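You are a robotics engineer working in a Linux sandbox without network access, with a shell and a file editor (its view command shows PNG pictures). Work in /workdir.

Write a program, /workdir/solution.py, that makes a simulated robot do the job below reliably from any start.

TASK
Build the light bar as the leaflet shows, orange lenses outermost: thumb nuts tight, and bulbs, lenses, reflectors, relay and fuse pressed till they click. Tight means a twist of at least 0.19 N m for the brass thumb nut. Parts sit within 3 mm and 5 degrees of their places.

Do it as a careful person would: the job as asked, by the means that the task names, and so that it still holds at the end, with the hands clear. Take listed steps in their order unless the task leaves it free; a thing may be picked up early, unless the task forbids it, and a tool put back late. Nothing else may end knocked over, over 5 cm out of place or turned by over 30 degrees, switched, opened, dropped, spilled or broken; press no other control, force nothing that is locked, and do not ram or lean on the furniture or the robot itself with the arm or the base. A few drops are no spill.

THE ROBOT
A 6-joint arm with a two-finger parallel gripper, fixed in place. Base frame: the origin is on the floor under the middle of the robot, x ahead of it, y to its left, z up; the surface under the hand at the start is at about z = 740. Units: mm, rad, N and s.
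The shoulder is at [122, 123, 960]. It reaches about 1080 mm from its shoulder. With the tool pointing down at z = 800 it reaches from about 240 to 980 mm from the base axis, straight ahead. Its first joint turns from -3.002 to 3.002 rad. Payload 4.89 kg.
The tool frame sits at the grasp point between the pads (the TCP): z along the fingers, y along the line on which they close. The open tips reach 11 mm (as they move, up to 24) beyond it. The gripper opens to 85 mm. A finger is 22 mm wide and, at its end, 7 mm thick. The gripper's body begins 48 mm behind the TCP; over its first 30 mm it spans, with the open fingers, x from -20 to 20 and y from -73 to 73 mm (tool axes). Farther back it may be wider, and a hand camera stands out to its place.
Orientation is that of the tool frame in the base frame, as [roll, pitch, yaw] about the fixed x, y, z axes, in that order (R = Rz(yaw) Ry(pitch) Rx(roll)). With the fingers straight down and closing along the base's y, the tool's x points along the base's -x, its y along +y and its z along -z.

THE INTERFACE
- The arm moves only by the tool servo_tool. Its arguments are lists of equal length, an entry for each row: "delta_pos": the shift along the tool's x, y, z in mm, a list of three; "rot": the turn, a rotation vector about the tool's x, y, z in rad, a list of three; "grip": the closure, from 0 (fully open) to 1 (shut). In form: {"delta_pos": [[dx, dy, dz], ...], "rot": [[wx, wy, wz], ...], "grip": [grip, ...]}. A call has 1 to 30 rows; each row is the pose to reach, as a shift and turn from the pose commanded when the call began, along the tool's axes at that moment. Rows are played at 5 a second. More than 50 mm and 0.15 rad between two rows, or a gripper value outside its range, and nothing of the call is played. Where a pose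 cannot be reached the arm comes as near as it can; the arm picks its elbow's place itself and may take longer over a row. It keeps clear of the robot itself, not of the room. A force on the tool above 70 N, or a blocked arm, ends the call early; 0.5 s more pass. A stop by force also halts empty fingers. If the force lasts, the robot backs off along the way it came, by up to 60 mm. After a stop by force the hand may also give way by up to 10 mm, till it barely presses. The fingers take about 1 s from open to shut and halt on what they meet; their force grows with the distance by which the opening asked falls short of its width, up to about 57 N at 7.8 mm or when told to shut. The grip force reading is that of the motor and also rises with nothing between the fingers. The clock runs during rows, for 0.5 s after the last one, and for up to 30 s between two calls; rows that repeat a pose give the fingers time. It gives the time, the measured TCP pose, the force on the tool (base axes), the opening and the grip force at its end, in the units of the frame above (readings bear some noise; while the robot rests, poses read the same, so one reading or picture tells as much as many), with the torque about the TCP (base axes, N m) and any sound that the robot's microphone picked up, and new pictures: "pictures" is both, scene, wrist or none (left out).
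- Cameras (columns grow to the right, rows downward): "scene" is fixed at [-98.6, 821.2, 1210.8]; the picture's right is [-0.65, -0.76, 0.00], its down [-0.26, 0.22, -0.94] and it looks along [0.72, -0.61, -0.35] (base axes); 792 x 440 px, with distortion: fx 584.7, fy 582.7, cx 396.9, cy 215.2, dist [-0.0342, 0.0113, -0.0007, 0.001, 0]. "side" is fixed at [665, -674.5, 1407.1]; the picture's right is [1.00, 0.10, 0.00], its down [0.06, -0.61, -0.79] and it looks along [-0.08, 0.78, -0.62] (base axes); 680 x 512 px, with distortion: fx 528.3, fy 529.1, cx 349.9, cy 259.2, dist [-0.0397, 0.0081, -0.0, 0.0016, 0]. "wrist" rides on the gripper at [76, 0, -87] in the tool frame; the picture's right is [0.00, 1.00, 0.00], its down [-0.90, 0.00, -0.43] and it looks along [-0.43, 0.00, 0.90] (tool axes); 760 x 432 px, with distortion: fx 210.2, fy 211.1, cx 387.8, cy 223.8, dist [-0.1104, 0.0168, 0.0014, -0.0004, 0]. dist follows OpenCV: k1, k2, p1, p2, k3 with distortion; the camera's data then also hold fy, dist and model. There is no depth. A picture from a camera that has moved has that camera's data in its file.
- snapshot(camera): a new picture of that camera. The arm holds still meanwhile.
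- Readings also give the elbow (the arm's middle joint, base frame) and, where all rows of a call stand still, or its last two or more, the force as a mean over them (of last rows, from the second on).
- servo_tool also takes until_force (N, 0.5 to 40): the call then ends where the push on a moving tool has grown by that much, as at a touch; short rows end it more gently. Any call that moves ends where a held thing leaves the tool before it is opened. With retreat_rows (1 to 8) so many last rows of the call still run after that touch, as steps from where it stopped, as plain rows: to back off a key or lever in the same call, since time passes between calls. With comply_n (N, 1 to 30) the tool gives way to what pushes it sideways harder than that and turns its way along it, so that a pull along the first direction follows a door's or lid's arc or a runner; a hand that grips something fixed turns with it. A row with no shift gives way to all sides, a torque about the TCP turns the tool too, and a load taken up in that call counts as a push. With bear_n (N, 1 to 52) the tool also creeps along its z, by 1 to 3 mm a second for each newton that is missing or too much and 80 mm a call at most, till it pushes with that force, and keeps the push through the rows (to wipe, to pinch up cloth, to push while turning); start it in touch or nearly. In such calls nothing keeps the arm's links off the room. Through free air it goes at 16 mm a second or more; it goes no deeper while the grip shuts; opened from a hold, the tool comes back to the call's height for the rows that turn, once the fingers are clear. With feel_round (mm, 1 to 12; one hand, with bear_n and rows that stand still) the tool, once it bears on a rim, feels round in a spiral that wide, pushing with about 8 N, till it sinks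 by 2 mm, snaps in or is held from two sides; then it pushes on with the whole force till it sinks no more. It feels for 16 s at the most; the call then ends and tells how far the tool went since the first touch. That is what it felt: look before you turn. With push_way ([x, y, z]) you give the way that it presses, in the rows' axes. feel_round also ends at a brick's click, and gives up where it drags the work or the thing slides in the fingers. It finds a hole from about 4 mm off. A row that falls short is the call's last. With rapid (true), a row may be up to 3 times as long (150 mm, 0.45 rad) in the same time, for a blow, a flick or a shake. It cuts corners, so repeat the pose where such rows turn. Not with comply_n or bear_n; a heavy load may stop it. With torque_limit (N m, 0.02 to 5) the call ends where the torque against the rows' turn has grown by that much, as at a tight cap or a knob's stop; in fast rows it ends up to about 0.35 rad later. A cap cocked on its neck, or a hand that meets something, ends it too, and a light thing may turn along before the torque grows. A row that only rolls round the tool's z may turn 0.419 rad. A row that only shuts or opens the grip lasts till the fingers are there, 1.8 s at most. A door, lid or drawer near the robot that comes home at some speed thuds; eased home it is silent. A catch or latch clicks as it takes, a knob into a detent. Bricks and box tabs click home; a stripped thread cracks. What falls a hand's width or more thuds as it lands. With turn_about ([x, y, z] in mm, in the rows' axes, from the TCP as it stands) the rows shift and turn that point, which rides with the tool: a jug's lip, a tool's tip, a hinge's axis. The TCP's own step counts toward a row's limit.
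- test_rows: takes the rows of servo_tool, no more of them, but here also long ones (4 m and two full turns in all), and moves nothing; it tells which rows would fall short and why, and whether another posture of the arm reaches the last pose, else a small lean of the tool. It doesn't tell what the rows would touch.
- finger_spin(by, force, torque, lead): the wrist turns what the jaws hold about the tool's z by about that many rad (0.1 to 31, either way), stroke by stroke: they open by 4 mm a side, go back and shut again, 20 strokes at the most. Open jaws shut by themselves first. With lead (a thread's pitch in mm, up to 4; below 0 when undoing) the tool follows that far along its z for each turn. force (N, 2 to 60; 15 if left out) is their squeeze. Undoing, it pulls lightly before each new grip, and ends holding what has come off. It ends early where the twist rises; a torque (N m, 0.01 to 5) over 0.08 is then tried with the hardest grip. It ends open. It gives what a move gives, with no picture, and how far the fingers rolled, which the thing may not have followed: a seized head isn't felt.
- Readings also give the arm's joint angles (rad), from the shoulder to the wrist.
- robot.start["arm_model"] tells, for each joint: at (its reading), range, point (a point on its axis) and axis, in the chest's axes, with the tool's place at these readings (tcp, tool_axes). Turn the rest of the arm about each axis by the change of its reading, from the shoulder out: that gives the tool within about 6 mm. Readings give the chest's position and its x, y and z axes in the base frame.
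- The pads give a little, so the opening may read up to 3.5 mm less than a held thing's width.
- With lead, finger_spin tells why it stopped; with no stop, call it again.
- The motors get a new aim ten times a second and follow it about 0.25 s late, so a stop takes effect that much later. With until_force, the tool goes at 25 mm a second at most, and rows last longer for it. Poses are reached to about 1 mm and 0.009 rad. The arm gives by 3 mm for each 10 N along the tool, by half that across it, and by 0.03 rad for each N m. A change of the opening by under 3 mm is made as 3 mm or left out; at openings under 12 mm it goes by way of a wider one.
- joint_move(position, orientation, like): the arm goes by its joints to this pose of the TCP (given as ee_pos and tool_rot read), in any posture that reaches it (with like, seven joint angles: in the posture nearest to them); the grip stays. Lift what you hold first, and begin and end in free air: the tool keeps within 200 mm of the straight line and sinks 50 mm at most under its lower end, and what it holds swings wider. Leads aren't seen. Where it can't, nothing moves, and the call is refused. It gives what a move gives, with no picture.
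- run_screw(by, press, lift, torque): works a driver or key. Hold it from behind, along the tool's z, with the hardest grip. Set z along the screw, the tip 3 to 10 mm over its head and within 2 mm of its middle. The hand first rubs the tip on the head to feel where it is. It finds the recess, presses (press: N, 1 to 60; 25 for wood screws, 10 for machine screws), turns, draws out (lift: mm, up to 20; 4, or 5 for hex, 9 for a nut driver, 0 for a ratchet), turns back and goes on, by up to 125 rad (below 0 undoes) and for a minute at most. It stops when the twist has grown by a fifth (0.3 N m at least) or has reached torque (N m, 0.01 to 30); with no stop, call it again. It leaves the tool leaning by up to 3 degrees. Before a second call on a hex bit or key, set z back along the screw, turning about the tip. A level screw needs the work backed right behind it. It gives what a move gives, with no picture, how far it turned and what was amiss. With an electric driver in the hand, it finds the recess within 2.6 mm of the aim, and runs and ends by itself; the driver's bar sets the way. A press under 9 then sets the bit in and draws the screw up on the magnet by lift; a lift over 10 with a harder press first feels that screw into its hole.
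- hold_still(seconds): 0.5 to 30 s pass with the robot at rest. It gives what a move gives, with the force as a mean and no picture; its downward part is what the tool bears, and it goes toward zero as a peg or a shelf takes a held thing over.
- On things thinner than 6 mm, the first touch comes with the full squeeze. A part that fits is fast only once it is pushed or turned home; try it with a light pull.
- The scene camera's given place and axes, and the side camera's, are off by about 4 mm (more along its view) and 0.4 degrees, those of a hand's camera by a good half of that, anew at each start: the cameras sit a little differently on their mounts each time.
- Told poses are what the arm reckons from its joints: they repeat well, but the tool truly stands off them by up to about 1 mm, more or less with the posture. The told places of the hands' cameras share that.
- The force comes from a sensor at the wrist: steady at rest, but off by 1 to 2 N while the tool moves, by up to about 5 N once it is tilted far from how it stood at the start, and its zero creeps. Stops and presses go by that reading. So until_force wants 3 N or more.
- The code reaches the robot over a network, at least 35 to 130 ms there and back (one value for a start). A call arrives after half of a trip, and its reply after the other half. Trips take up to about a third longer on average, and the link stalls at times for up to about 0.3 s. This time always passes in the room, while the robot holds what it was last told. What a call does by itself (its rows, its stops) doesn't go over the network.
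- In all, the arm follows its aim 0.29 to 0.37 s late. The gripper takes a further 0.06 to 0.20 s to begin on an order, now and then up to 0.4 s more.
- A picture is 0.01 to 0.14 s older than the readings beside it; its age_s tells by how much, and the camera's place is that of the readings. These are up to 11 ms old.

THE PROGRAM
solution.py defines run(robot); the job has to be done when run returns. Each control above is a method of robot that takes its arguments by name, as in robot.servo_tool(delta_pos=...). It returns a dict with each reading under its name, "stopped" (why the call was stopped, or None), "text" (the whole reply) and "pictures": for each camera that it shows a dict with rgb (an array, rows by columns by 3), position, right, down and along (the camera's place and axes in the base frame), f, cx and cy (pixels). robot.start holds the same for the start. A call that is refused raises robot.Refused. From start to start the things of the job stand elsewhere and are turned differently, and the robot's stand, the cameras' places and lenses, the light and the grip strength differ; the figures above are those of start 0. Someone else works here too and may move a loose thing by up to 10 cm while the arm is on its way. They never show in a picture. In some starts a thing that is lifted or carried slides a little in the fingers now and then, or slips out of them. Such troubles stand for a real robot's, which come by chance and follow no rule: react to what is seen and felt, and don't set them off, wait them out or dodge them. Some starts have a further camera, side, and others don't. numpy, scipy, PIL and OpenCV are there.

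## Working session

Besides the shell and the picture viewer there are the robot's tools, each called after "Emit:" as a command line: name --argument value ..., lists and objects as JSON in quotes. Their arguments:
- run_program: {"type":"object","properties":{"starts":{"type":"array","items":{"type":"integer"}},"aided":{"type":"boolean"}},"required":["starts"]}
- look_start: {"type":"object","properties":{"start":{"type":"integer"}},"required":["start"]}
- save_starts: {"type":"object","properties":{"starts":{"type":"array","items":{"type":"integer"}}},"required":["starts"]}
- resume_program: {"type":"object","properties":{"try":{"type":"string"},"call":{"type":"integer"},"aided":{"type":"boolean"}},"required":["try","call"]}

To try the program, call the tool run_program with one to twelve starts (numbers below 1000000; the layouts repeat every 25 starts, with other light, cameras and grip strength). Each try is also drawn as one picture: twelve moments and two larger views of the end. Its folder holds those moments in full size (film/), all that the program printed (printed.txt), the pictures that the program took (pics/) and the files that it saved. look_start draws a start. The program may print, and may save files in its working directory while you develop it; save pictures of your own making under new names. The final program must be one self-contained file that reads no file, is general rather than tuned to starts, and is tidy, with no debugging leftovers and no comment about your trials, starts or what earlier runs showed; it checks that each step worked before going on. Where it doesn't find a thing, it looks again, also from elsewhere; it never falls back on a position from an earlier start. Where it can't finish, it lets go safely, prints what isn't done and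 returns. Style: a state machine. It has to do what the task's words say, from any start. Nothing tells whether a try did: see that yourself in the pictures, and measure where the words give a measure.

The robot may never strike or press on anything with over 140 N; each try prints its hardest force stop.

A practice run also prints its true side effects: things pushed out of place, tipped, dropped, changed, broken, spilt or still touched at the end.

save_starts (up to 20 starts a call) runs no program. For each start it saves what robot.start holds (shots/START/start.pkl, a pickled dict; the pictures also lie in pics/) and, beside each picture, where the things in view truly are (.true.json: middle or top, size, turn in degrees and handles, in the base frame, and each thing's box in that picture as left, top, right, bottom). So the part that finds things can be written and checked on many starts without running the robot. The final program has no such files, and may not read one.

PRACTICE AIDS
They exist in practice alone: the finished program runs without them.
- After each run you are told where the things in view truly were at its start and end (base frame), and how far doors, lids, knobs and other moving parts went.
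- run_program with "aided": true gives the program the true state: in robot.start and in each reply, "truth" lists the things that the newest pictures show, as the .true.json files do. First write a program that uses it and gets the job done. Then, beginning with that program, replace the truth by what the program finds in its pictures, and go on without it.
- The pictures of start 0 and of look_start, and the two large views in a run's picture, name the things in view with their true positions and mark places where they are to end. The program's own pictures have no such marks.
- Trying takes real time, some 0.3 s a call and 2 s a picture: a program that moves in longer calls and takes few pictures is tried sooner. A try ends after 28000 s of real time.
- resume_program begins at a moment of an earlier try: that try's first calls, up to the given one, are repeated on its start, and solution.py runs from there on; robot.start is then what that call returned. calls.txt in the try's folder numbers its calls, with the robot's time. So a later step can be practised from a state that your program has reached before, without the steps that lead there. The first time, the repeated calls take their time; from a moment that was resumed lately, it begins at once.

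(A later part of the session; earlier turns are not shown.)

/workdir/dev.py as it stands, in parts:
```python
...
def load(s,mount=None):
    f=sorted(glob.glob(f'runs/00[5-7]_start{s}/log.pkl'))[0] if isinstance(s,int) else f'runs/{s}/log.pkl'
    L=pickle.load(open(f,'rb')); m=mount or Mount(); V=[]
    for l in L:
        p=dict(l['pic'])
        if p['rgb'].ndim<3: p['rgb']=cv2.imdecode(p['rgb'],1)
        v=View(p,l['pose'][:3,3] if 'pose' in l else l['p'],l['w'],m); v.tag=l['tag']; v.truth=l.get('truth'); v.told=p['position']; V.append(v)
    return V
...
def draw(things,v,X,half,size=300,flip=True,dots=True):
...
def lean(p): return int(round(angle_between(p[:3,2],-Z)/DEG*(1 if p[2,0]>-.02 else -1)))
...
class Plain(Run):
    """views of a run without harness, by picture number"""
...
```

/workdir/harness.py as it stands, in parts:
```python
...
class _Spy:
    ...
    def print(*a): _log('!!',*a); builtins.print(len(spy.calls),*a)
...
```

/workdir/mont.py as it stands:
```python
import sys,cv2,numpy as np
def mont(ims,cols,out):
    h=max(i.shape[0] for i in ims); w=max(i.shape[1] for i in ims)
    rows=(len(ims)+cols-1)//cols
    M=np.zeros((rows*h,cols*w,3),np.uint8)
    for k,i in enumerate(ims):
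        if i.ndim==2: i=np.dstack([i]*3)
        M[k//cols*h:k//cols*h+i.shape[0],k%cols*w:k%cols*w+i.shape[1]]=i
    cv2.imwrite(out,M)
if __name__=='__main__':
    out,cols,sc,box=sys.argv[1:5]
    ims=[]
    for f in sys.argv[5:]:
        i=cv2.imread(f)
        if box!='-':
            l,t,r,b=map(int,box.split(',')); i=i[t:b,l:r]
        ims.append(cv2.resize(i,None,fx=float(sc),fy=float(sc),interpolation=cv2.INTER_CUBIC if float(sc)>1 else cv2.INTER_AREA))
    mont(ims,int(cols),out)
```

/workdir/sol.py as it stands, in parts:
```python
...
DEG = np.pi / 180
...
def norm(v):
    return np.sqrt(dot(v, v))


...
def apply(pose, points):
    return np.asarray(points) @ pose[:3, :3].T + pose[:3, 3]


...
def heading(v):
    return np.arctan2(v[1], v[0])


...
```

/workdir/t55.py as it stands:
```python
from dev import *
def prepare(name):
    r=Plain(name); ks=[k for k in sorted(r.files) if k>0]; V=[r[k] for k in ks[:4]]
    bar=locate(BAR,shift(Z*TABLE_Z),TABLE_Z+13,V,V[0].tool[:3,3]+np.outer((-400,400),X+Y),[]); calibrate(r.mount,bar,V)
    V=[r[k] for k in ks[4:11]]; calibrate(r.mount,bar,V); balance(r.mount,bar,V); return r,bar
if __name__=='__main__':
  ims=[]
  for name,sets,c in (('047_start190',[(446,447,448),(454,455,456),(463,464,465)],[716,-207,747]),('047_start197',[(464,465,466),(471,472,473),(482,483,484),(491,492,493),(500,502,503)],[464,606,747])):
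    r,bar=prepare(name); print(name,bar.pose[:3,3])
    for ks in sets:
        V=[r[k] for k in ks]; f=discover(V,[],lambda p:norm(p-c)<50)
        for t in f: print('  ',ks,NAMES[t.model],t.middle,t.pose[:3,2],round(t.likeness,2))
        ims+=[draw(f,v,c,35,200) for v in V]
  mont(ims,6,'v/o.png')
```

Emit:
run_program --starts '[222,215,214,209,202,204,201,211,224,210,217,205]'

```text
start 222: the program ran to its end; ended at 1465 s after 650 calls; force stops 1, the hardest at 80 N; side effects: none; picture: runs/054_start222/film.png
truly, at the start (base frame, mm): white light bar middle [648.0, 277.0, 760.0], turned 91.0 degrees; black gasket middle [775.0, 615.0, 759.0], turned -90.0 degrees; grey lamp back middle [690.0, 615.0, 756.0], turned -90.0 degrees; black gasket middle [775.0, -85.0, 759.0], turned -90.0 degrees; grey lamp back middle [690.0, -85.0, 756.0], turned -90.0 degrees; brass thumb nut middle [689.0, 724.0, 750.0], turned 0.0 degrees; led bulb middle [787.0, 732.0, 747.0], turned 101.0 degrees; brass thumb nut middle [543.0, 627.0, 758.0], turned -90.0 degrees; led bulb middle [465.0, 601.0, 747.0], turned -137.0 degrees; orange lens middle [609.0, 688.0, 763.0], turned -90.0 degrees; red lens middle [593.0, 605.0, 763.0], turned -96.0 degrees; round reflector middle [609.0, 542.0, 754.0], turned -90.0 degrees; blue relay middle [479.0, 520.0, 763.0], turned -143.0 degrees; brass thumb nut middle [553.0, -72.0, 758.0], turned 68.0 degrees; led bulb middle [495.0, -132.0, 756.0], turned -160.0 degrees; brass thumb nut middle [496.0, -17.0, 758.0], turned 115.0 degrees
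truly, at the end (base frame, mm): white light bar middle [645.0, 276.0, 760.0], turned 92.0 degrees; black gasket middle [614.0, 414.0, 756.0], turned -88.0 degrees; grey lamp back middle [614.0, 414.0, 765.0], turned -88.0 degrees; black gasket middle [624.0, 134.0, 756.0], turned -88.0 degrees; grey lamp back middle [624.0, 134.0, 765.0], turned -88.0 degrees; brass thumb nut middle [616.0, 353.0, 777.0], turned -85.0 degrees; led bulb middle [615.0, 389.0, 776.0], turned -111.0 degrees; brass thumb nut middle [612.0, 477.0, 777.0], turned -94.0 degrees; led bulb middle [613.0, 441.0, 776.0], turned -44.0 degrees; orange lens middle [613.0, 441.0, 783.0], turned -88.0 degrees; red lens middle [615.0, 389.0, 783.0], turned -88.0 degrees; round reflector middle [676.0, 417.0, 759.0], turned -111.0 degrees; blue relay middle [615.0, 275.0, 775.0], turned -88.0 degrees; brass thumb nut middle [622.0, 197.0, 777.0], turned 73.0 degrees; led bulb middle [623.0, 161.0, 776.0], turned -103.0 degrees; brass thumb nut middle [626.0, 73.0, 777.0], turned 98.0 degrees
right gasket: the part isn't in its place
left outer bulb: stopped in row 17: the force on the tool passed its limit at 80 N (the readings are from after the stop)
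The light bar is built.

start 215: the program ran to its end; ended at 1400 s after 614 calls; force stops 0; side effects: none; picture: runs/054_start215/film.png
truly, at the start (base frame, mm): white light bar middle [659.0, 265.0, 760.0], turned -91.0 degrees; black gasket middle [784.0, 622.0, 759.0], turned -89.0 degrees; grey lamp back middle [699.0, 620.0, 756.0], turned -89.0 degrees; black gasket middle [781.0, -93.0, 759.0], turned -93.0 degrees; grey lamp back middle [696.0, -88.0, 757.0], turned -93.0 degrees; brass thumb nut middle [550.0, 690.0, 758.0], turned -89.0 degrees; led bulb middle [540.0, 483.0, 747.0], turned 44.0 degrees; brass thumb nut middle [551.0, 628.0, 758.0], turned -89.0 degrees; led bulb middle [514.0, 699.0, 756.0], turned -85.0 degrees; orange lens middle [616.0, 691.0, 763.0], turned -89.0 degrees; red lens middle [618.0, 618.0, 763.0], turned -89.0 degrees; round reflector middle [620.0, 545.0, 754.0], turned -89.0 degrees; blue relay middle [497.0, 568.0, 763.0], turned 151.0 degrees; brass thumb nut middle [463.0, -178.0, 752.0], turned 13.0 degrees; led bulb middle [718.0, -205.0, 747.0], turned -36.0 degrees; brass thumb nut middle [609.0, -20.0, 758.0], turned -28.0 degrees
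truly, at the end (base frame, mm): white light bar middle [658.0, 265.0, 760.0], turned -91.0 degrees; black gasket middle [687.0, 404.0, 756.0], turned -91.0 degrees; grey lamp back middle [687.0, 404.0, 765.0], turned -91.0 degrees; black gasket middle [681.0, 124.0, 756.0], turned -91.0 degrees; grey lamp back middle [681.0, 124.0, 765.0], turned 89.0 degrees; brass thumb nut middle [682.0, 186.0, 777.0], turned -118.0 degrees; led bulb middle [687.0, 430.0, 776.0], turned -4.0 degrees; brass thumb nut middle [688.0, 466.0, 777.0], turned -113.0 degrees; led bulb middle [686.0, 378.0, 776.0], turned 105.0 degrees; orange lens middle [687.0, 430.0, 783.0], turned -91.0 degrees; red lens middle [686.0, 378.0, 783.0], turned -91.0 degrees; round reflector middle [624.0, 405.0, 759.0], turned -112.0 degrees; blue relay middle [688.0, 265.0, 775.0], turned 89.0 degrees; brass thumb nut middle [680.0, 62.0, 777.0], turned 167.0 degrees; led bulb middle [682.0, 150.0, 776.0], turned 14.0 degrees; brass thumb nut middle [685.0, 342.0, 777.0], turned -8.0 degrees
The light bar is built.

start 214: the program ran to its end; ended at 1526 s after 653 calls; force stops 0; side effects: none; picture: runs/054_start214/film.png
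truly, at the start (base frame, mm): white light bar middle [788.0, 222.0, 760.0], turned -87.0 degrees; black gasket middle [875.0, 565.0, 759.0], turned -90.0 degrees; grey lamp back middle [790.0, 565.0, 757.0], turned -90.0 degrees; black gasket middle [875.0, -135.0, 759.0], turned -90.0 degrees; grey lamp back middle [790.0, -135.0, 757.0], turned -90.0 degrees; brass thumb nut middle [600.0, 688.0, 752.0], turned 179.0 degrees; led bulb middle [618.0, 618.0, 756.0], turned -170.0 degrees; brass thumb nut middle [645.0, 559.0, 758.0], turned 43.0 degrees; led bulb middle [789.0, 679.0, 747.0], turned 97.0 degrees; orange lens middle [709.0, 638.0, 763.0], turned -90.0 degrees; red lens middle [709.0, 565.0, 763.0], turned -90.0 degrees; round reflector middle [709.0, 492.0, 754.0], turned -90.0 degrees; blue relay middle [641.0, 434.0, 754.0], turned -116.0 degrees; brass thumb nut middle [650.0, -82.0, 758.0], turned -163.0 degrees; led bulb middle [569.0, -130.0, 747.0], turned -161.0 degrees; brass thumb nut middle [591.0, 1.0, 749.0], turned 90.0 degrees
truly, at the end (base frame, mm): white light bar middle [788.0, 223.0, 760.0], turned -87.0 degrees; black gasket middle [808.0, 363.0, 756.0], turned -87.0 degrees; grey lamp back middle [808.0, 364.0, 765.0], turned -88.0 degrees; black gasket middle [820.0, 84.0, 756.0], turned -87.0 degrees; grey lamp back middle [820.0, 84.0, 765.0], turned -88.0 degrees; brass thumb nut middle [818.0, 146.0, 777.0], turned 178.0 degrees; led bulb middle [809.0, 338.0, 776.0], turned 165.0 degrees; brass thumb nut middle [805.0, 426.0, 777.0], turned 17.0 degrees; led bulb middle [807.0, 390.0, 776.0], turned 107.0 degrees; orange lens middle [807.0, 390.0, 783.0], turned -88.0 degrees; red lens middle [809.0, 338.0, 783.0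], turned -88.0 degrees; round reflector middle [746.0, 361.0, 759.0], turned -99.0 degrees; blue relay middle [818.0, 224.0, 775.0], turned 93.0 degrees; brass thumb nut middle [823.0, 22.0, 777.0], turned -167.0 degrees; led bulb middle [821.0, 58.0, 776.0], turned 137.0 degrees; brass thumb nut middle [811.0, 302.0, 777.0], turned -97.0 degrees
The light bar is built.

start 209: the program ran to its end; ended at 1343 s after 615 calls; force stops 0; side effects: none; picture: runs/054_start209/film.png
truly, at the start (base frame, mm): white light bar middle [792.0, 211.0, 760.0], turned -96.0 degrees; black gasket middle [925.0, 565.0, 759.0], turned -90.0 degrees; grey lamp back middle [840.0, 565.0, 757.0], turned -90.0 degrees; black gasket middle [925.0, -135.0, 759.0], turned -90.0 degrees; grey lamp back middle [840.0, -135.0, 756.0], turned -90.0 degrees; brass thumb nut middle [643.0, 652.0, 758.0], turned 4.0 degrees; led bulb middle [617.0, 539.0, 747.0], turned 157.0 degrees; brass thumb nut middle [704.0, 582.0, 758.0], turned -37.0 degrees; led bulb middle [648.0, 583.0, 756.0], turned 91.0 degrees; orange lens middle [714.0, 676.0, 761.0], turned 61.0 degrees; red lens middle [776.0, 569.0, 763.0], turned 1.0 degrees; round reflector middle [759.0, 492.0, 754.0], turned -90.0 degrees; blue relay middle [649.0, 441.0, 758.0], turned -115.0 degrees; brass thumb nut middle [693.0, -61.0, 758.0], turned -90.0 degrees; led bulb middle [669.0, -189.0, 756.0], turned -25.0 degrees; brass thumb nut middle [738.0, -187.0, 758.0], turned 155.0 degrees
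truly, at the end (base frame, mm): white light bar middle [792.0, 211.0, 760.0], turned -96.0 degrees; black gasket middle [833.0, 347.0, 756.0], turned -97.0 degrees; grey lamp back middle [833.0, 347.0, 765.0], turned -97.0 degrees; black gasket middle [802.0, 69.0, 756.0], turned 83.0 degrees; grey lamp back middle [803.0, 69.0, 765.0], turned 84.0 degrees; brass thumb nut middle [809.0, 130.0, 777.0], turned -51.0 degrees; led bulb middle [836.0, 373.0, 776.0], turned -141.0 degrees; brass thumb nut middle [840.0, 409.0, 777.0], turned -62.0 degrees; led bulb middle [830.0, 321.0, 776.0], turned -157.0 degrees; orange lens middle [836.0, 373.0, 783.0], turned 83.0 degrees; red lens middle [830.0, 321.0, 783.0], turned 84.0 degrees; round reflector middle [772.0, 354.0, 759.0], turned -103.0 degrees; blue relay middle [822.0, 207.0, 775.0], turned -96.0 degrees; brass thumb nut middle [826.0, 285.0, 777.0], turned -80.0 degrees; led bulb middle [805.0, 94.0, 776.0], turned -112.0 degrees; brass thumb nut middle [795.0, 7.0, 777.0], turned -153.0 degrees
left gasket: the part has slid too far in the fingers
left inner thumb nut: stopped in row 14: the held thing left the tool
The light bar is built.

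start 202: the program ran to its end; ended at 1495 s after 621 calls; force stops 0; side effects: none; picture: runs/054_start202/film.png
truly, at the start (base frame, mm): white light bar middle [663.0, 277.0, 760.0], turned -88.0 degrees; black gasket middle [775.0, 615.0, 759.0], turned -90.0 degrees; grey lamp back middle [690.0, 615.0, 756.0], turned -90.0 degrees; black gasket middle [775.0, -85.0, 759.0], turned -90.0 degrees; grey lamp back middle [690.0, -85.0, 757.0], turned -90.0 degrees; brass thumb nut middle [519.0, 698.0, 758.0], turned 162.0 degrees; led bulb middle [525.0, 651.0, 756.0], turned 118.0 degrees; brass thumb nut middle [535.0, 609.0, 758.0], turned 1.0 degrees; led bulb middle [556.0, 708.0, 756.0], turned 108.0 degrees; orange lens middle [609.0, 688.0, 763.0], turned -90.0 degrees; red lens middle [609.0, 615.0, 763.0], turned -90.0 degrees; round reflector middle [609.0, 542.0, 754.0], turned -90.0 degrees; blue relay middle [456.0, 513.0, 754.0], turned -165.0 degrees; brass thumb nut middle [471.0, -164.0, 750.0], turned 179.0 degrees; led bulb middle [556.0, -152.0, 756.0], turned -6.0 degrees; brass thumb nut middle [447.0, -86.0, 749.0], turned 25.0 degrees
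truly, at the end (base frame, mm): white light bar middle [661.0, 277.0, 760.0], turned -88.0 degrees; black gasket middle [683.0, 418.0, 756.0], turned -88.0 degrees; grey lamp back middle [683.0, 418.0, 765.0], turned -88.0 degrees; black gasket middle [690.0, 137.0, 756.0], turned -88.0 degrees; grey lamp back middle [690.0, 138.0, 765.0], turned -88.0 degrees; brass thumb nut middle [684.0, 356.0, 777.0], turned 114.0 degrees; led bulb middle [682.0, 444.0, 776.0], turned -71.0 degrees; brass thumb nut middle [681.0, 480.0, 777.0], turned -23.0 degrees; led bulb middle [683.0, 392.0, 776.0], turned 107.0 degrees; orange lens middle [682.0, 444.0, 783.0], turned -88.0 degrees; red lens middle [684.0, 392.0, 782.0], turned -88.0 degrees; round reflector middle [621.0, 416.0, 759.0], turned -103.0 degrees; blue relay middle [691.0, 277.0, 775.0], turned 92.0 degrees; brass thumb nut middle [689.0, 200.0, 777.0], turned -153.0 degrees; led bulb middle [690.0, 164.0, 776.0], turned -164.0 degrees; brass thumb nut middle [692.0, 76.0, 777.0], turned -162.0 degrees
right gasket: the part isn't in its place
right inner bulb: the fingers missed the part
The light bar is built.

start 204: the program ran to its end; ended at 1302 s after 579 calls; force stops 0; side effects: none; picture: runs/054_start204/film.png
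truly, at the start (base frame, mm): white light bar middle [815.0, 210.0, 760.0], turned -87.0 degrees; black gasket middle [929.0, 585.0, 759.0], turned -86.0 degrees; grey lamp back middle [848.0, 543.0, 756.0], turned 87.0 degrees; black gasket middle [925.0, -135.0, 759.0], turned -90.0 degrees; grey lamp back middle [840.0, -135.0, 757.0], turned -90.0 degrees; brass thumb nut middle [663.0, 646.0, 758.0], turned -139.0 degrees; led bulb middle [614.0, 617.0, 747.0], turned 52.0 degrees; brass thumb nut middle [697.0, 579.0, 758.0], turned -86.0 degrees; led bulb middle [611.0, 537.0, 747.0], turned -177.0 degrees; orange lens middle [748.0, 640.0, 763.0], turned 37.0 degrees; red lens middle [764.0, 572.0, 763.0], turned -86.0 degrees; round reflector middle [769.0, 499.0, 754.0], turned -86.0 degrees; blue relay middle [660.0, 471.0, 763.0], turned -93.0 degrees; brass thumb nut middle [878.0, -244.0, 750.0], turned 17.0 degrees; led bulb middle [748.0, -211.0, 756.0], turned -107.0 degrees; brass thumb nut middle [696.0, -173.0, 758.0], turned 71.0 degrees
truly, at the end (base frame, mm): white light bar middle [814.0, 210.0, 760.0], turned -87.0 degrees; black gasket middle [832.0, 352.0, 756.0], turned -87.0 degrees; grey lamp back middle [832.0, 352.0, 765.0], turned 93.0 degrees; black gasket middle [849.0, 72.0, 756.0], turned -86.0 degrees; grey lamp back middle [849.0, 72.0, 765.0], turned -86.0 degrees; brass thumb nut middle [836.0, 290.0, 777.0], turned -165.0 degrees; led bulb middle [834.0, 326.0, 776.0], turned 4.0 degrees; brass thumb nut middle [828.0, 414.0, 777.0], turned -116.0 degrees; led bulb middle [831.0, 378.0, 776.0], turned 49.0 degrees; orange lens middle [830.0, 378.0, 783.0], turned 93.0 degrees; red lens middle [834.0, 326.0, 783.0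], turned -87.0 degrees; round reflector middle [770.0, 348.0, 759.0], turned -96.0 degrees; blue relay middle [844.0, 212.0, 775.0], turned -87.0 degrees; brass thumb nut middle [845.0, 134.0, 777.0], turned 53.0 degrees; led bulb middle [847.0, 98.0, 776.0], turned -70.0 degrees; brass thumb nut middle [852.0, 10.0, 777.0], turned 138.0 degrees
left red lens: a fitted part has popped out
The light bar is built.

start 201: the program ran to its end; ended at 1385 s after 615 calls; force stops 0; side effects: none; picture: runs/054_start201/film.png
truly, at the start (base frame, mm): white light bar middle [830.0, 211.0, 760.0], turned -90.0 degrees; black gasket middle [927.0, 580.0, 759.0], turned -86.0 degrees; grey lamp back middle [842.0, 574.0, 756.0], turned -86.0 degrees; black gasket middle [925.0, -135.0, 759.0], turned -90.0 degrees; grey lamp back middle [837.0, -185.0, 757.0], turned -94.0 degrees; brass thumb nut middle [705.0, 609.0, 758.0], turned -2.0 degrees; led bulb middle [643.0, 509.0, 756.0], turned 57.0 degrees; brass thumb nut middle [701.0, 549.0, 758.0], turned 121.0 degrees; led bulb middle [658.0, 564.0, 756.0], turned -11.0 degrees; orange lens middle [762.0, 659.0, 763.0], turned -135.0 degrees; red lens middle [762.0, 569.0, 763.0], turned -86.0 degrees; round reflector middle [766.0, 496.0, 754.0], turned -86.0 degrees; blue relay middle [650.0, 458.0, 763.0], turned -96.0 degrees; brass thumb nut middle [588.0, -42.0, 749.0], turned -94.0 degrees; led bulb middle [670.0, -100.0, 756.0], turned 148.0 degrees; brass thumb nut middle [614.0, -250.0, 752.0], turned -2.0 degrees
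truly, at the end (base frame, mm): white light bar middle [830.0, 211.0, 760.0], turned -90.0 degrees; black gasket middle [856.0, 351.0, 756.0], turned -90.0 degrees; grey lamp back middle [857.0, 351.0, 765.0], turned -90.0 degrees; black gasket middle [855.0, 70.0, 756.0], turned -90.0 degrees; grey lamp back middle [855.0, 71.0, 765.0], turned -90.0 degrees; brass thumb nut middle [856.0, 289.0, 777.0], turned -34.0 degrees; led bulb middle [857.0, 376.0, 776.0], turned -121.0 degrees; brass thumb nut middle [857.0, 413.0, 777.0], turned 89.0 degrees; led bulb middle [856.0, 325.0, 776.0], turned 179.0 degrees; orange lens middle [857.0, 377.0, 782.0], turned -90.0 degrees; red lens middle [856.0, 325.0, 783.0], turned -91.0 degrees; round reflector middle [794.0, 351.0, 759.0], turned -95.0 degrees; blue relay middle [860.0, 211.0, 775.0], turned -90.0 degrees; brass thumb nut middle [854.0, 9.0, 777.0], turned -4.0 degrees; led bulb middle [855.0, 45.0, 776.0], turned 105.0 degrees; brass thumb nut middle [855.0, 133.0, 777.0], turned -41.0 degrees
The light bar is built.

start 211: the program ran to its end; ended at 1312 s after 551 calls; force stops 0; side effects: none; picture: runs/054_start211/film.png
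truly, at the start (base frame, mm): white light bar middle [755.0, 270.0, 760.0], turned -96.0 degrees; black gasket middle [825.0, 615.0, 759.0], turned -90.0 degrees; grey lamp back middle [740.0, 615.0, 756.0], turned -90.0 degrees; black gasket middle [823.0, -82.0, 759.0], turned -89.0 degrees; grey lamp back middle [738.0, -83.0, 756.0], turned -89.0 degrees; brass thumb nut middle [566.0, 686.0, 758.0], turned -151.0 degrees; led bulb middle [510.0, 716.0, 747.0], turned -158.0 degrees; brass thumb nut middle [593.0, 627.0, 758.0], turned -90.0 degrees; led bulb middle [551.0, 596.0, 763.0], turned -90.0 degrees; orange lens middle [659.0, 688.0, 763.0], turned -90.0 degrees; red lens middle [659.0, 615.0, 763.0], turned -90.0 degrees; round reflector middle [659.0, 542.0, 754.0], turned -90.0 degrees; blue relay middle [536.0, 542.0, 763.0], turned -173.0 degrees; brass thumb nut middle [540.0, -80.0, 758.0], turned -45.0 degrees; led bulb middle [539.0, -11.0, 756.0], turned 14.0 degrees; brass thumb nut middle [535.0, -173.0, 758.0], turned 163.0 degrees
truly, at the end (base frame, mm): white light bar middle [754.0, 270.0, 760.0], turned -96.0 degrees; black gasket middle [795.0, 406.0, 756.0], turned -96.0 degrees; grey lamp back middle [795.0, 406.0, 765.0], turned -96.0 degrees; black gasket middle [764.0, 128.0, 756.0], turned 83.0 degrees; grey lamp back middle [764.0, 128.0, 765.0], turned 84.0 degrees; brass thumb nut middle [788.0, 344.0, 777.0], turned 149.0 degrees; led bulb middle [792.0, 380.0, 776.0], turned -96.0 degrees; brass thumb nut middle [802.0, 468.0, 777.0], turned -115.0 degrees; led bulb middle [798.0, 432.0, 776.0], turned -112.0 degrees; orange lens middle [798.0, 432.0, 783.0], turned -96.0 degrees; red lens middle [792.0, 380.0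, 783.0], turned -96.0 degrees; round reflector middle [734.0, 413.0, 759.0], turned -111.0 degrees; blue relay middle [784.0, 266.0, 775.0], turned -96.0 degrees; brass thumb nut middle [758.0, 66.0, 777.0], turned -21.0 degrees; led bulb middle [767.0, 154.0, 776.0], turned -111.0 degrees; brass thumb nut middle [771.0, 189.0, 777.0], turned -167.0 degrees
The light bar is built.

start 224: the program ran to its end; ended at 1320 s after 567 calls; force stops 0; side effects: none; picture: runs/054_start224/film.png
truly, at the start (base frame, mm): white light bar middle [684.0, 220.0, 760.0], turned -96.0 degrees; black gasket middle [775.0, 565.0, 759.0], turned -90.0 degrees; grey lamp back middle [690.0, 565.0, 756.0], turned -90.0 degrees; black gasket middle [775.0, -135.0, 759.0], turned -90.0 degrees; grey lamp back middle [690.0, -135.0, 757.0], turned -90.0 degrees; brass thumb nut middle [488.0, 467.0, 758.0], turned 117.0 degrees; led bulb middle [557.0, 609.0, 756.0], turned -169.0 degrees; brass thumb nut middle [543.0, 577.0, 758.0], turned -90.0 degrees; led bulb middle [494.0, 638.0, 756.0], turned -33.0 degrees; orange lens middle [609.0, 638.0, 763.0], turned -90.0 degrees; red lens middle [609.0, 565.0, 763.0], turned -90.0 degrees; round reflector middle [609.0, 492.0, 754.0], turned -90.0 degrees; blue relay middle [487.0, 571.0, 763.0], turned -164.0 degrees; brass thumb nut middle [525.0, -92.0, 758.0], turned -139.0 degrees; led bulb middle [536.0, -154.0, 756.0], turned 50.0 degrees; brass thumb nut middle [490.0, -191.0, 758.0], turned -106.0 degrees
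truly, at the end (base frame, mm): white light bar middle [683.0, 219.0, 760.0], turned -96.0 degrees; black gasket middle [723.0, 356.0, 756.0], turned -96.0 degrees; grey lamp back middle [724.0, 356.0, 765.0], turned -96.0 degrees; black gasket middle [693.0, 77.0, 756.0], turned 84.0 degrees; grey lamp back middle [694.0, 77.0, 765.0], turned 84.0 degrees; brass thumb nut middle [717.0, 294.0, 777.0], turned 83.0 degrees; led bulb middle [727.0, 382.0, 776.0], turned -82.0 degrees; brass thumb nut middle [731.0, 417.0, 777.0], turned -119.0 degrees; led bulb middle [721.0, 330.0, 776.0], turned 158.0 degrees; orange lens middle [727.0, 382.0, 783.0], turned -96.0 degrees; red lens middle [721.0, 330.0, 783.0], turned -96.0 degrees; round reflector middle [662.0, 362.0, 759.0], turned -117.0 degrees; blue relay middle [713.0, 217.0, 775.0], turned 84.0 degrees; brass thumb nut middle [687.0, 16.0, 777.0], turned -155.0 degrees; led bulb middle [696.0, 103.0, 776.0], turned -112.0 degrees; brass thumb nut middle [700.0, 139.0, 777.0], turned -86.0 degrees
The light bar is built.

start 210: the program ran to its end; ended at 1579 s after 690 calls; force stops 0; side effects: none; picture: runs/054_start210/film.png
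truly, at the start (base frame, mm): white light bar middle [775.0, 315.0, 760.0], turned -90.0 degrees; black gasket middle [867.0, 674.0, 759.0], turned -90.0 degrees; grey lamp back middle [782.0, 674.0, 756.0], turned -90.0 degrees; black gasket middle [875.0, -35.0, 759.0], turned -90.0 degrees; grey lamp back middle [790.0, -35.0, 757.0], turned -90.0 degrees; brass thumb nut middle [623.0, 767.0, 758.0], turned 16.0 degrees; led bulb middle [579.0, 684.0, 756.0], turned -15.0 degrees; brass thumb nut middle [635.0, 687.0, 758.0], turned -90.0 degrees; led bulb middle [575.0, 602.0, 756.0], turned -74.0 degrees; orange lens middle [702.0, 748.0, 763.0], turned -90.0 degrees; red lens middle [701.0, 675.0, 763.0], turned -90.0 degrees; round reflector middle [701.0, 602.0, 754.0], turned -90.0 degrees; blue relay middle [627.0, 607.0, 768.0], turned -90.0 degrees; brass thumb nut middle [571.0, -15.0, 750.0], turned 90.0 degrees; led bulb middle [602.0, 40.0, 756.0], turned 76.0 degrees; brass thumb nut middle [643.0, -23.0, 758.0], turned -90.0 degrees
truly, at the end (base frame, mm): white light bar middle [769.0, 315.0, 760.0], turned -91.0 degrees; black gasket middle [798.0, 454.0, 756.0], turned -91.0 degrees; grey lamp back middle [799.0, 454.0, 765.0], turned -92.0 degrees; black gasket middle [791.0, 174.0, 756.0], turned 88.0 degrees; grey lamp back middle [791.0, 174.0, 765.0], turned 89.0 degrees; brass thumb nut middle [797.0, 392.0, 777.0], turned -35.0 degrees; led bulb middle [798.0, 428.0, 776.0], turned 179.0 degrees; brass thumb nut middle [800.0, 516.0, 777.0], turned -112.0 degrees; led bulb middle [799.0, 480.0, 776.0], turned -26.0 degrees; orange lens middle [799.0, 480.0, 783.0], turned -91.0 degrees; red lens middle [798.0, 428.0, 783.0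], turned -91.0 degrees; round reflector middle [737.0, 456.0, 759.0], turned -108.0 degrees; blue relay middle [799.0, 315.0, 775.0], turned -91.0 degrees; brass thumb nut middle [793.0, 236.0, 777.0], turned 102.0 degrees; led bulb middle [791.0, 148.0, 776.0], turned -165.0 degrees; brass thumb nut middle [790.0, 112.0, 777.0], turned -88.0 degrees
left inner bulb: the part has slid too far in the fingers
right inner bulb: a fitted part has popped out
The light bar is built.

start 217: the program ran to its end; ended at 1355 s after 561 calls; force stops 0; side effects: none; picture: runs/054_start217/film.png
truly, at the start (base frame, mm): white light bar middle [717.0, 205.0, 760.0], turned -93.0 degrees; black gasket middle [825.0, 565.0, 759.0], turned -90.0 degrees; grey lamp back middle [740.0, 565.0, 756.0], turned -90.0 degrees; black gasket middle [825.0, -135.0, 759.0], turned -90.0 degrees; grey lamp back middle [740.0, -135.0, 756.0], turned -90.0 degrees; brass thumb nut middle [587.0, 619.0, 758.0], turned -156.0 degrees; led bulb middle [545.0, 582.0, 756.0], turned 90.0 degrees; brass thumb nut middle [593.0, 577.0, 758.0], turned -90.0 degrees; led bulb middle [517.0, 530.0, 747.0], turned 175.0 degrees; orange lens middle [659.0, 638.0, 763.0], turned -90.0 degrees; red lens middle [659.0, 565.0, 763.0], turned -90.0 degrees; round reflector middle [659.0, 492.0, 754.0], turned -90.0 degrees; blue relay middle [591.0, 467.0, 763.0], turned -87.0 degrees; brass thumb nut middle [598.0, -78.0, 758.0], turned -139.0 degrees; led bulb middle [607.0, -223.0, 756.0], turned 44.0 degrees; brass thumb nut middle [642.0, -77.0, 758.0], turned -3.0 degrees
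truly, at the end (base frame, mm): white light bar middle [717.0, 205.0, 760.0], turned -93.0 degrees; black gasket middle [750.0, 344.0, 756.0], turned -93.0 degrees; grey lamp back middle [749.0, 343.0, 765.0], turned -93.0 degrees; black gasket middle [736.0, 64.0, 756.0], turned -93.0 degrees; grey lamp back middle [736.0, 64.0, 765.0], turned -93.0 degrees; brass thumb nut middle [739.0, 126.0, 777.0], turned 158.0 degrees; led bulb middle [748.0, 318.0, 776.0], turned 73.0 degrees; brass thumb nut middle [753.0, 405.0, 777.0], turned -114.0 degrees; led bulb middle [751.0, 370.0, 776.0], turned -168.0 degrees; orange lens middle [751.0, 370.0, 783.0], turned -93.0 degrees; red lens middle [748.0, 318.0, 783.0], turned -93.0 degrees; round reflector middle [688.0, 347.0, 759.0], turned -101.0 degrees; blue relay middle [746.0, 203.0, 775.0], turned -93.0 degrees; brass thumb nut middle [732.0, 2.0, 777.0], turned -138.0 degrees; led bulb middle [737.0, 90.0, 776.0], turned 162.0 degrees; brass thumb nut middle [746.0, 282.0, 777.0], turned 19.0 degrees
The light bar is built.

start 205: the program ran to its end; ended at 1378 s after 601 calls; force stops 0; side effects: none; picture: runs/054_start205/film.png
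truly, at the start (base frame, mm): white light bar middle [613.0, 488.0, 760.0], turned -45.0 degrees; black gasket middle [398.0, 777.0, 759.0], turned -43.0 degrees; grey lamp back middle [340.0, 715.0, 757.0], turned -43.0 degrees; black gasket middle [901.0, 267.0, 759.0], turned -49.0 degrees; grey lamp back middle [836.0, 211.0, 756.0], turned -49.0 degrees; brass thumb nut middle [103.0, 655.0, 749.0], turned 136.0 degrees; led bulb middle [180.0, 606.0, 763.0], turned -43.0 degrees; brass thumb nut middle [231.0, 616.0, 758.0], turned -43.0 degrees; led bulb middle [186.0, 652.0, 756.0], turned -75.0 degrees; orange lens middle [206.0, 710.0, 763.0], turned 89.0 degrees; red lens middle [285.0, 656.0, 763.0], turned -43.0 degrees; round reflector middle [338.0, 606.0, 754.0], turned -43.0 degrees; blue relay middle [304.0, 867.0, 754.0], turned 111.0 degrees; brass thumb nut middle [714.0, 236.0, 758.0], turned -71.0 degrees; led bulb middle [721.0, 183.0, 756.0], turned 33.0 degrees; brass thumb nut middle [750.0, 8.0, 758.0], turned -16.0 degrees
truly, at the end (base frame, mm): white light bar middle [613.0, 487.0, 760.0], turned -45.0 degrees; black gasket middle [533.0, 605.0, 756.0], turned 135.0 degrees; grey lamp back middle [533.0, 605.0, 765.0], turned 135.0 degrees; black gasket middle [730.0, 406.0, 756.0], turned -45.0 degrees; grey lamp back middle [730.0, 406.0, 765.0], turned -45.0 degrees; brass thumb nut middle [686.0, 450.0, 777.0], turned -14.0 degrees; led bulb middle [551.0, 587.0, 776.0], turned -62.0 degrees; brass thumb nut middle [489.0, 649.0, 777.0], turned -69.0 degrees; led bulb middle [514.0, 624.0, 776.0], turned -45.0 degrees; orange lens middle [514.0, 624.0, 783.0], turned -45.0 degrees; red lens middle [551.0, 587.0, 783.0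], turned 135.0 degrees; round reflector middle [489.0, 561.0, 759.0], turned -49.0 degrees; blue relay middle [634.0, 509.0, 775.0], turned -45.0 degrees; brass thumb nut middle [576.0, 561.0, 777.0], turned -55.0 degrees; led bulb middle [748.0, 388.0, 776.0], turned 164.0 degrees; brass thumb nut middle [773.0, 362.0, 777.0], turned -4.0 degrees
left inner bulb: the part has slid too far in the fingers
left inner bulb: the part has slid too far in the fingers
The light bar is built.
```

```bash
cd /workdir && cmp solution.py v/sol_054.py && ls runs/054_start222/film runs/054_start222 && cat > t58.py <<'E'
from dev import *
import sys
ims=[]
for d in sorted(glob.glob(f'runs/{sys.argv[1]}_start*')):
    r=Plain(d.split('/')[-1]); k=max(r.files); im=cv2.imread(r.files[k])[:300][::-1,::-1].copy(); im=cv2.resize(im,None,fx=.68,fy=.68,interpolation=cv2.INTER_AREA)
    cv2.putText(im,d[-3:],(5,20),0,.7,(0,0,255),2); ims.append(im)
mont(ims,3,'v/o.png')
E
OMP_NUM_THREADS=1 python t58.py 054
```

```text
runs/054_start222:
calls.txt
film
film.png
pics
printed.txt
solution.py

runs/054_start222/film:
00_0s.png
01_39s.png
02_99s.png
03_176s.png
04_250s.png
05_347s.png
06_483s.png
07_668s.png
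08_873s.png
09_1082s.png
10_1264s.png
11_1465s.png
```

View /workdir/v/o.png

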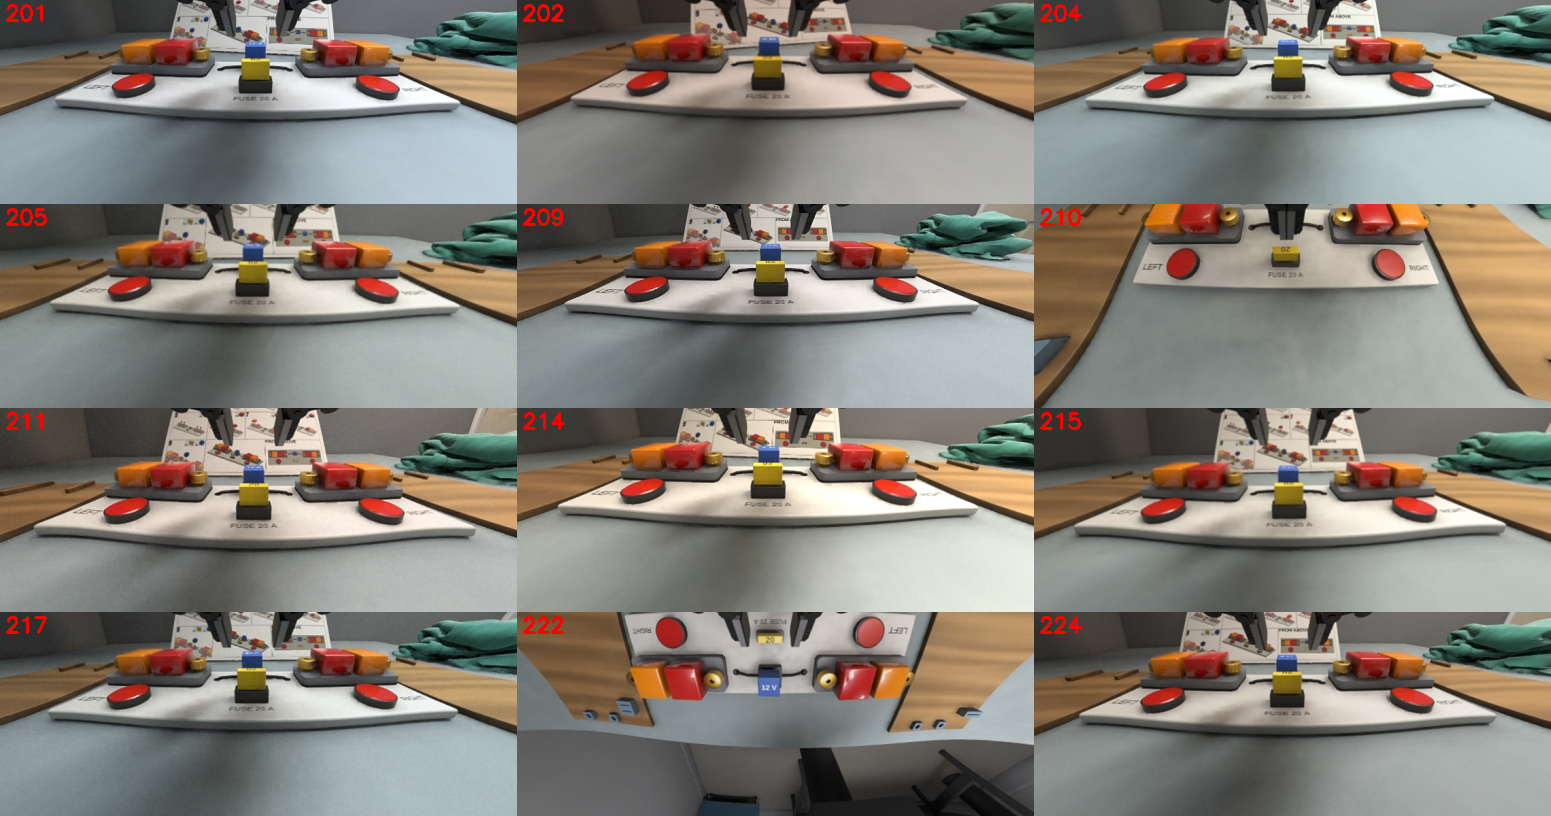

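```bash
cd /workdir && cat > t53.py <<'E'
from dev import *
r=Plain('054_start222'); ks=sorted(r.files); T={int(l.split()[0]):l.strip() for l in open(r.dir+'/calls.txt') if l[0].isdigit()}
print(len(ks),len(T))
print('; '.join(f'{k}:{r[k].tool[0,3]:.0f},{r[k].tool[1,3]:.0f},{r[k].tool[2,3]:.0f}/{lean(r[k].tool)}/{heading(r[k].tool[:3,0])/DEG:.0f}' for k in ks[78:135]))
print(json.load(open(r.files[ks[100]][:-3]+'json')).keys()); print([l for l in T.values() if 'stop' in l or len(l)>30][:5])
E
OMP_NUM_THREADS=1 python t53.py
```

```text
219 650
188:655,-27,841/-22/171; 189:582,-76,840/-22/171; 190:637,-145,840/-22/171; 191:554,-72,838/0/163; 196:623,198,821/0/-178; 197:622,197,819/0/-178; 244:623,198,838/0/-110; 245:554,740,841/-22/-128; 246:560,651,840/-22/-128; 247:648,665,841/-22/-128; 248:544,628,839/0/-155; 253:612,477,821/0/-148; 254:613,477,818/0/-148; 299:613,478,838/0/-96; 300:671,787,842/-22/-131; 301:709,746,841/-22/-131; 302:754,714,840/-22/-131; 303:690,728,841/-14/-95; 307:525,355,778/-23/-160; 314:608,429,841/-22/-171; 315:553,360,841/-22/-171; 316:626,309,841/-22/-171; 317:525,356,838/0/-159; 321:618,354,821/0/-163; 322:618,353,819/0/-163; 368:617,353,838/0/-86; 369:663,-100,841/-22/165; 371:586,-141,841/-22/165; 372:634,-216,841/-22/165; 373:558,-129,840/7/59; 377:673,-61,805/8/169; 380:558,-129,810/7/59; 386:666,-153,840/-22/136; 387:576,-151,840/-22/136; 389:583,-241,841/-22/136; 390:568,-112,840/38/-121; 394:614,126,832/-53/122; 395:614,126,815/-53/122; 404:616,126,846/-52/122; 405:602,-102,839/-22/163; 406:522,-140,840/-21/163; 407:567,-218,840/-22/163; 408:496,-133,839/0/111; 413:676,-92,783/0/-110; 419:785,-104,841/-22/142; 420:697,-112,841/-22/142; 421:712,-200,912/-22/142; 422:674,-96,838/0/70; 426:615,-80,809/0/90; 433:682,9,841/-22/-160; 434:641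,-70,841/-22/-160; 435:723,-104,840/-22/-160; 436:595,-80,840/-37/180; 440:624,141,819/52/92; 441:625,140,813/53/92; 450:623,141,837/52/92; 451:466,712,840/-22/-124
dict_keys(['position', 'right', 'down', 'along', 'f', 'cx', 'cy', 'fy', 'dist', 'model', 'age_s'])
[]
```

```bash
cd /workdir && sed -n 370,388p runs/054_start222/calls.txt | tr '\n' ';'; ls runs/054_start222/pics | grep -E "^(37[0-9]|38[0-9])_" | tr '\n' ' '; cat > t54.py <<'E'
from dev import *
r=Plain('054_start222'); mont([cv2.imread(r.files[k])[::-1,::-1].copy() for k in (371,373,377,380,386,390)],2,'v/o.png')
E
OMP_NUM_THREADS=1 python t54.py
```

```text
370 845.9 s servo_tool;371 849.8 s servo_tool;372 851.1 s servo_tool;373 852.6 s servo_tool;374 859.8 s servo_tool;375 863.4 s servo_tool;376 864.8 s servo_tool;377 867.1 s servo_tool;378 868.8 s servo_tool;379 871.0 s servo_tool;380 872.7 s servo_tool;381 873.8 s servo_tool;382 875.1 s servo_tool;383 876.2 s servo_tool;384 880.1 s servo_tool;385 881.4 s servo_tool;386 882.7 s servo_tool;387 886.7 s servo_tool;388 890.0 s servo_tool;371_wrist.json 371_wrist.png 372_wrist.json 372_wrist.png 373_wrist.json 373_wrist.png 377_wrist.json 377_wrist.png 380_wrist.json 380_wrist.png 386_wrist.json 386_wrist.png 387_wrist.json 387_wrist.png 389_wrist.json 389_wrist.png 
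```

View /workdir/v/o.png

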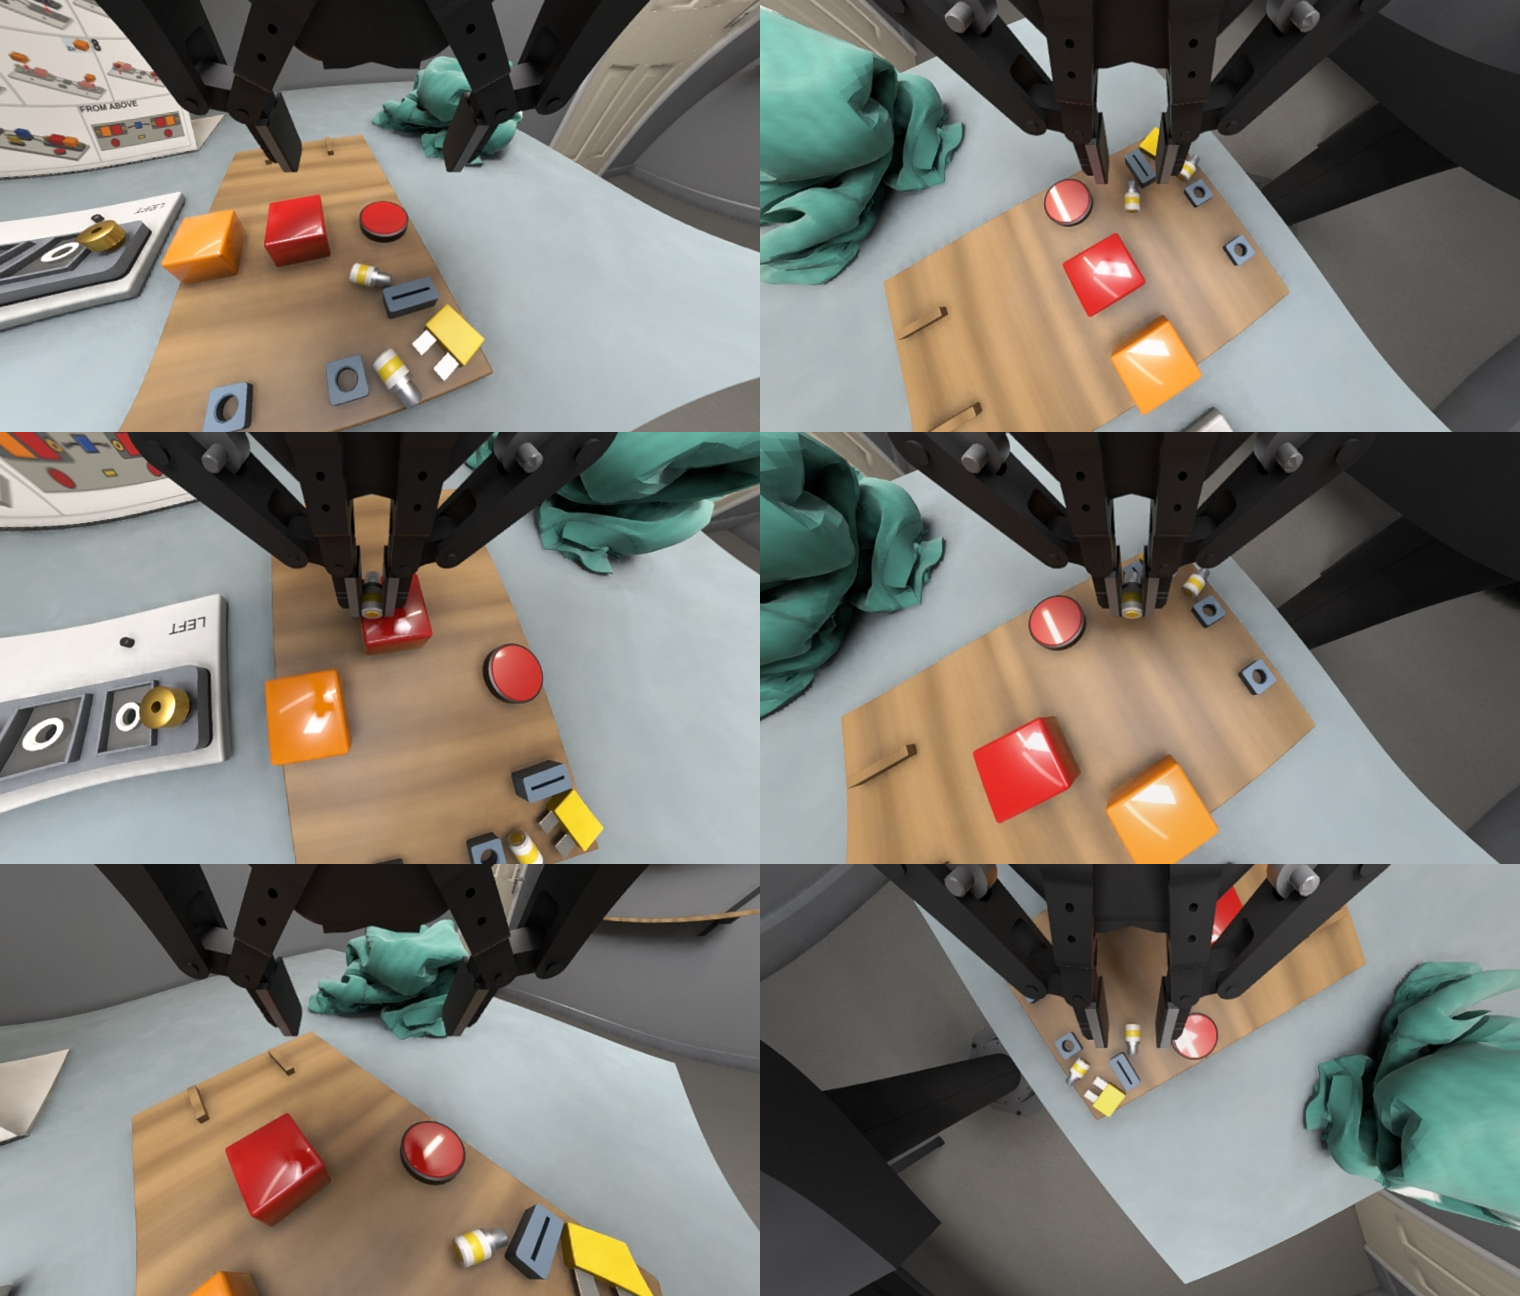

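```bash
cd /workdir && cat > t54.py <<'E'
from t55 import *
ims=[]
for name in ('054_start222','054_start202'):
    r,bar=prepare(name); ks=[k for k in sorted(r.files) if 45<k<80]; print(name,'; '.join(f'{k}:{r[k].tool[0,3]:.0f},{r[k].tool[1,3]:.0f},{r[k].tool[2,3]:.0f}/{lean(r[k].tool)}' for k in ks))
    c=apply(bar.pose,[140,26,16]); ks=[k for k in ks if norm(r[k].tool[:2,3]-c[:2])<130 and r[k].tool[2,3]<870][1:9]; print(ks)
    ims+=[draw([],r[k],c,100,350) for k in ks]
mont(ims,4,'v/o.png')
E
OMP_NUM_THREADS=1 python t54.py
```

```text
054_start222 46:854,-181,908/-22; 47:776,-87,839/8; 53:626,134,812/8; 54:626,133,802/8; 59:626,134,839/8; 60:758,710,853/-22; 62:772,612,853/-22; 63:866,585,853/-22; 64:775,612,840/-15; 69:620,413,813/-15; 70:620,413,804/-15; 78:617,411,840/-15; 79:635,543,860/-22
[70, 78, 79]
054_start202 46:771,611,853/-22; 47:865,583,851/-22; 48:774,610,840/-15; 54:684,413,812/-15; 55:683,412,804/-15; 60:683,413,839/-15; 62:873,-10,852/-22; 63:769,-85,852/-22; 64:852,-181,906/-22; 66:774,-87,838/8; 71:695,136,812/8; 72:694,135,803/8
[72]
```

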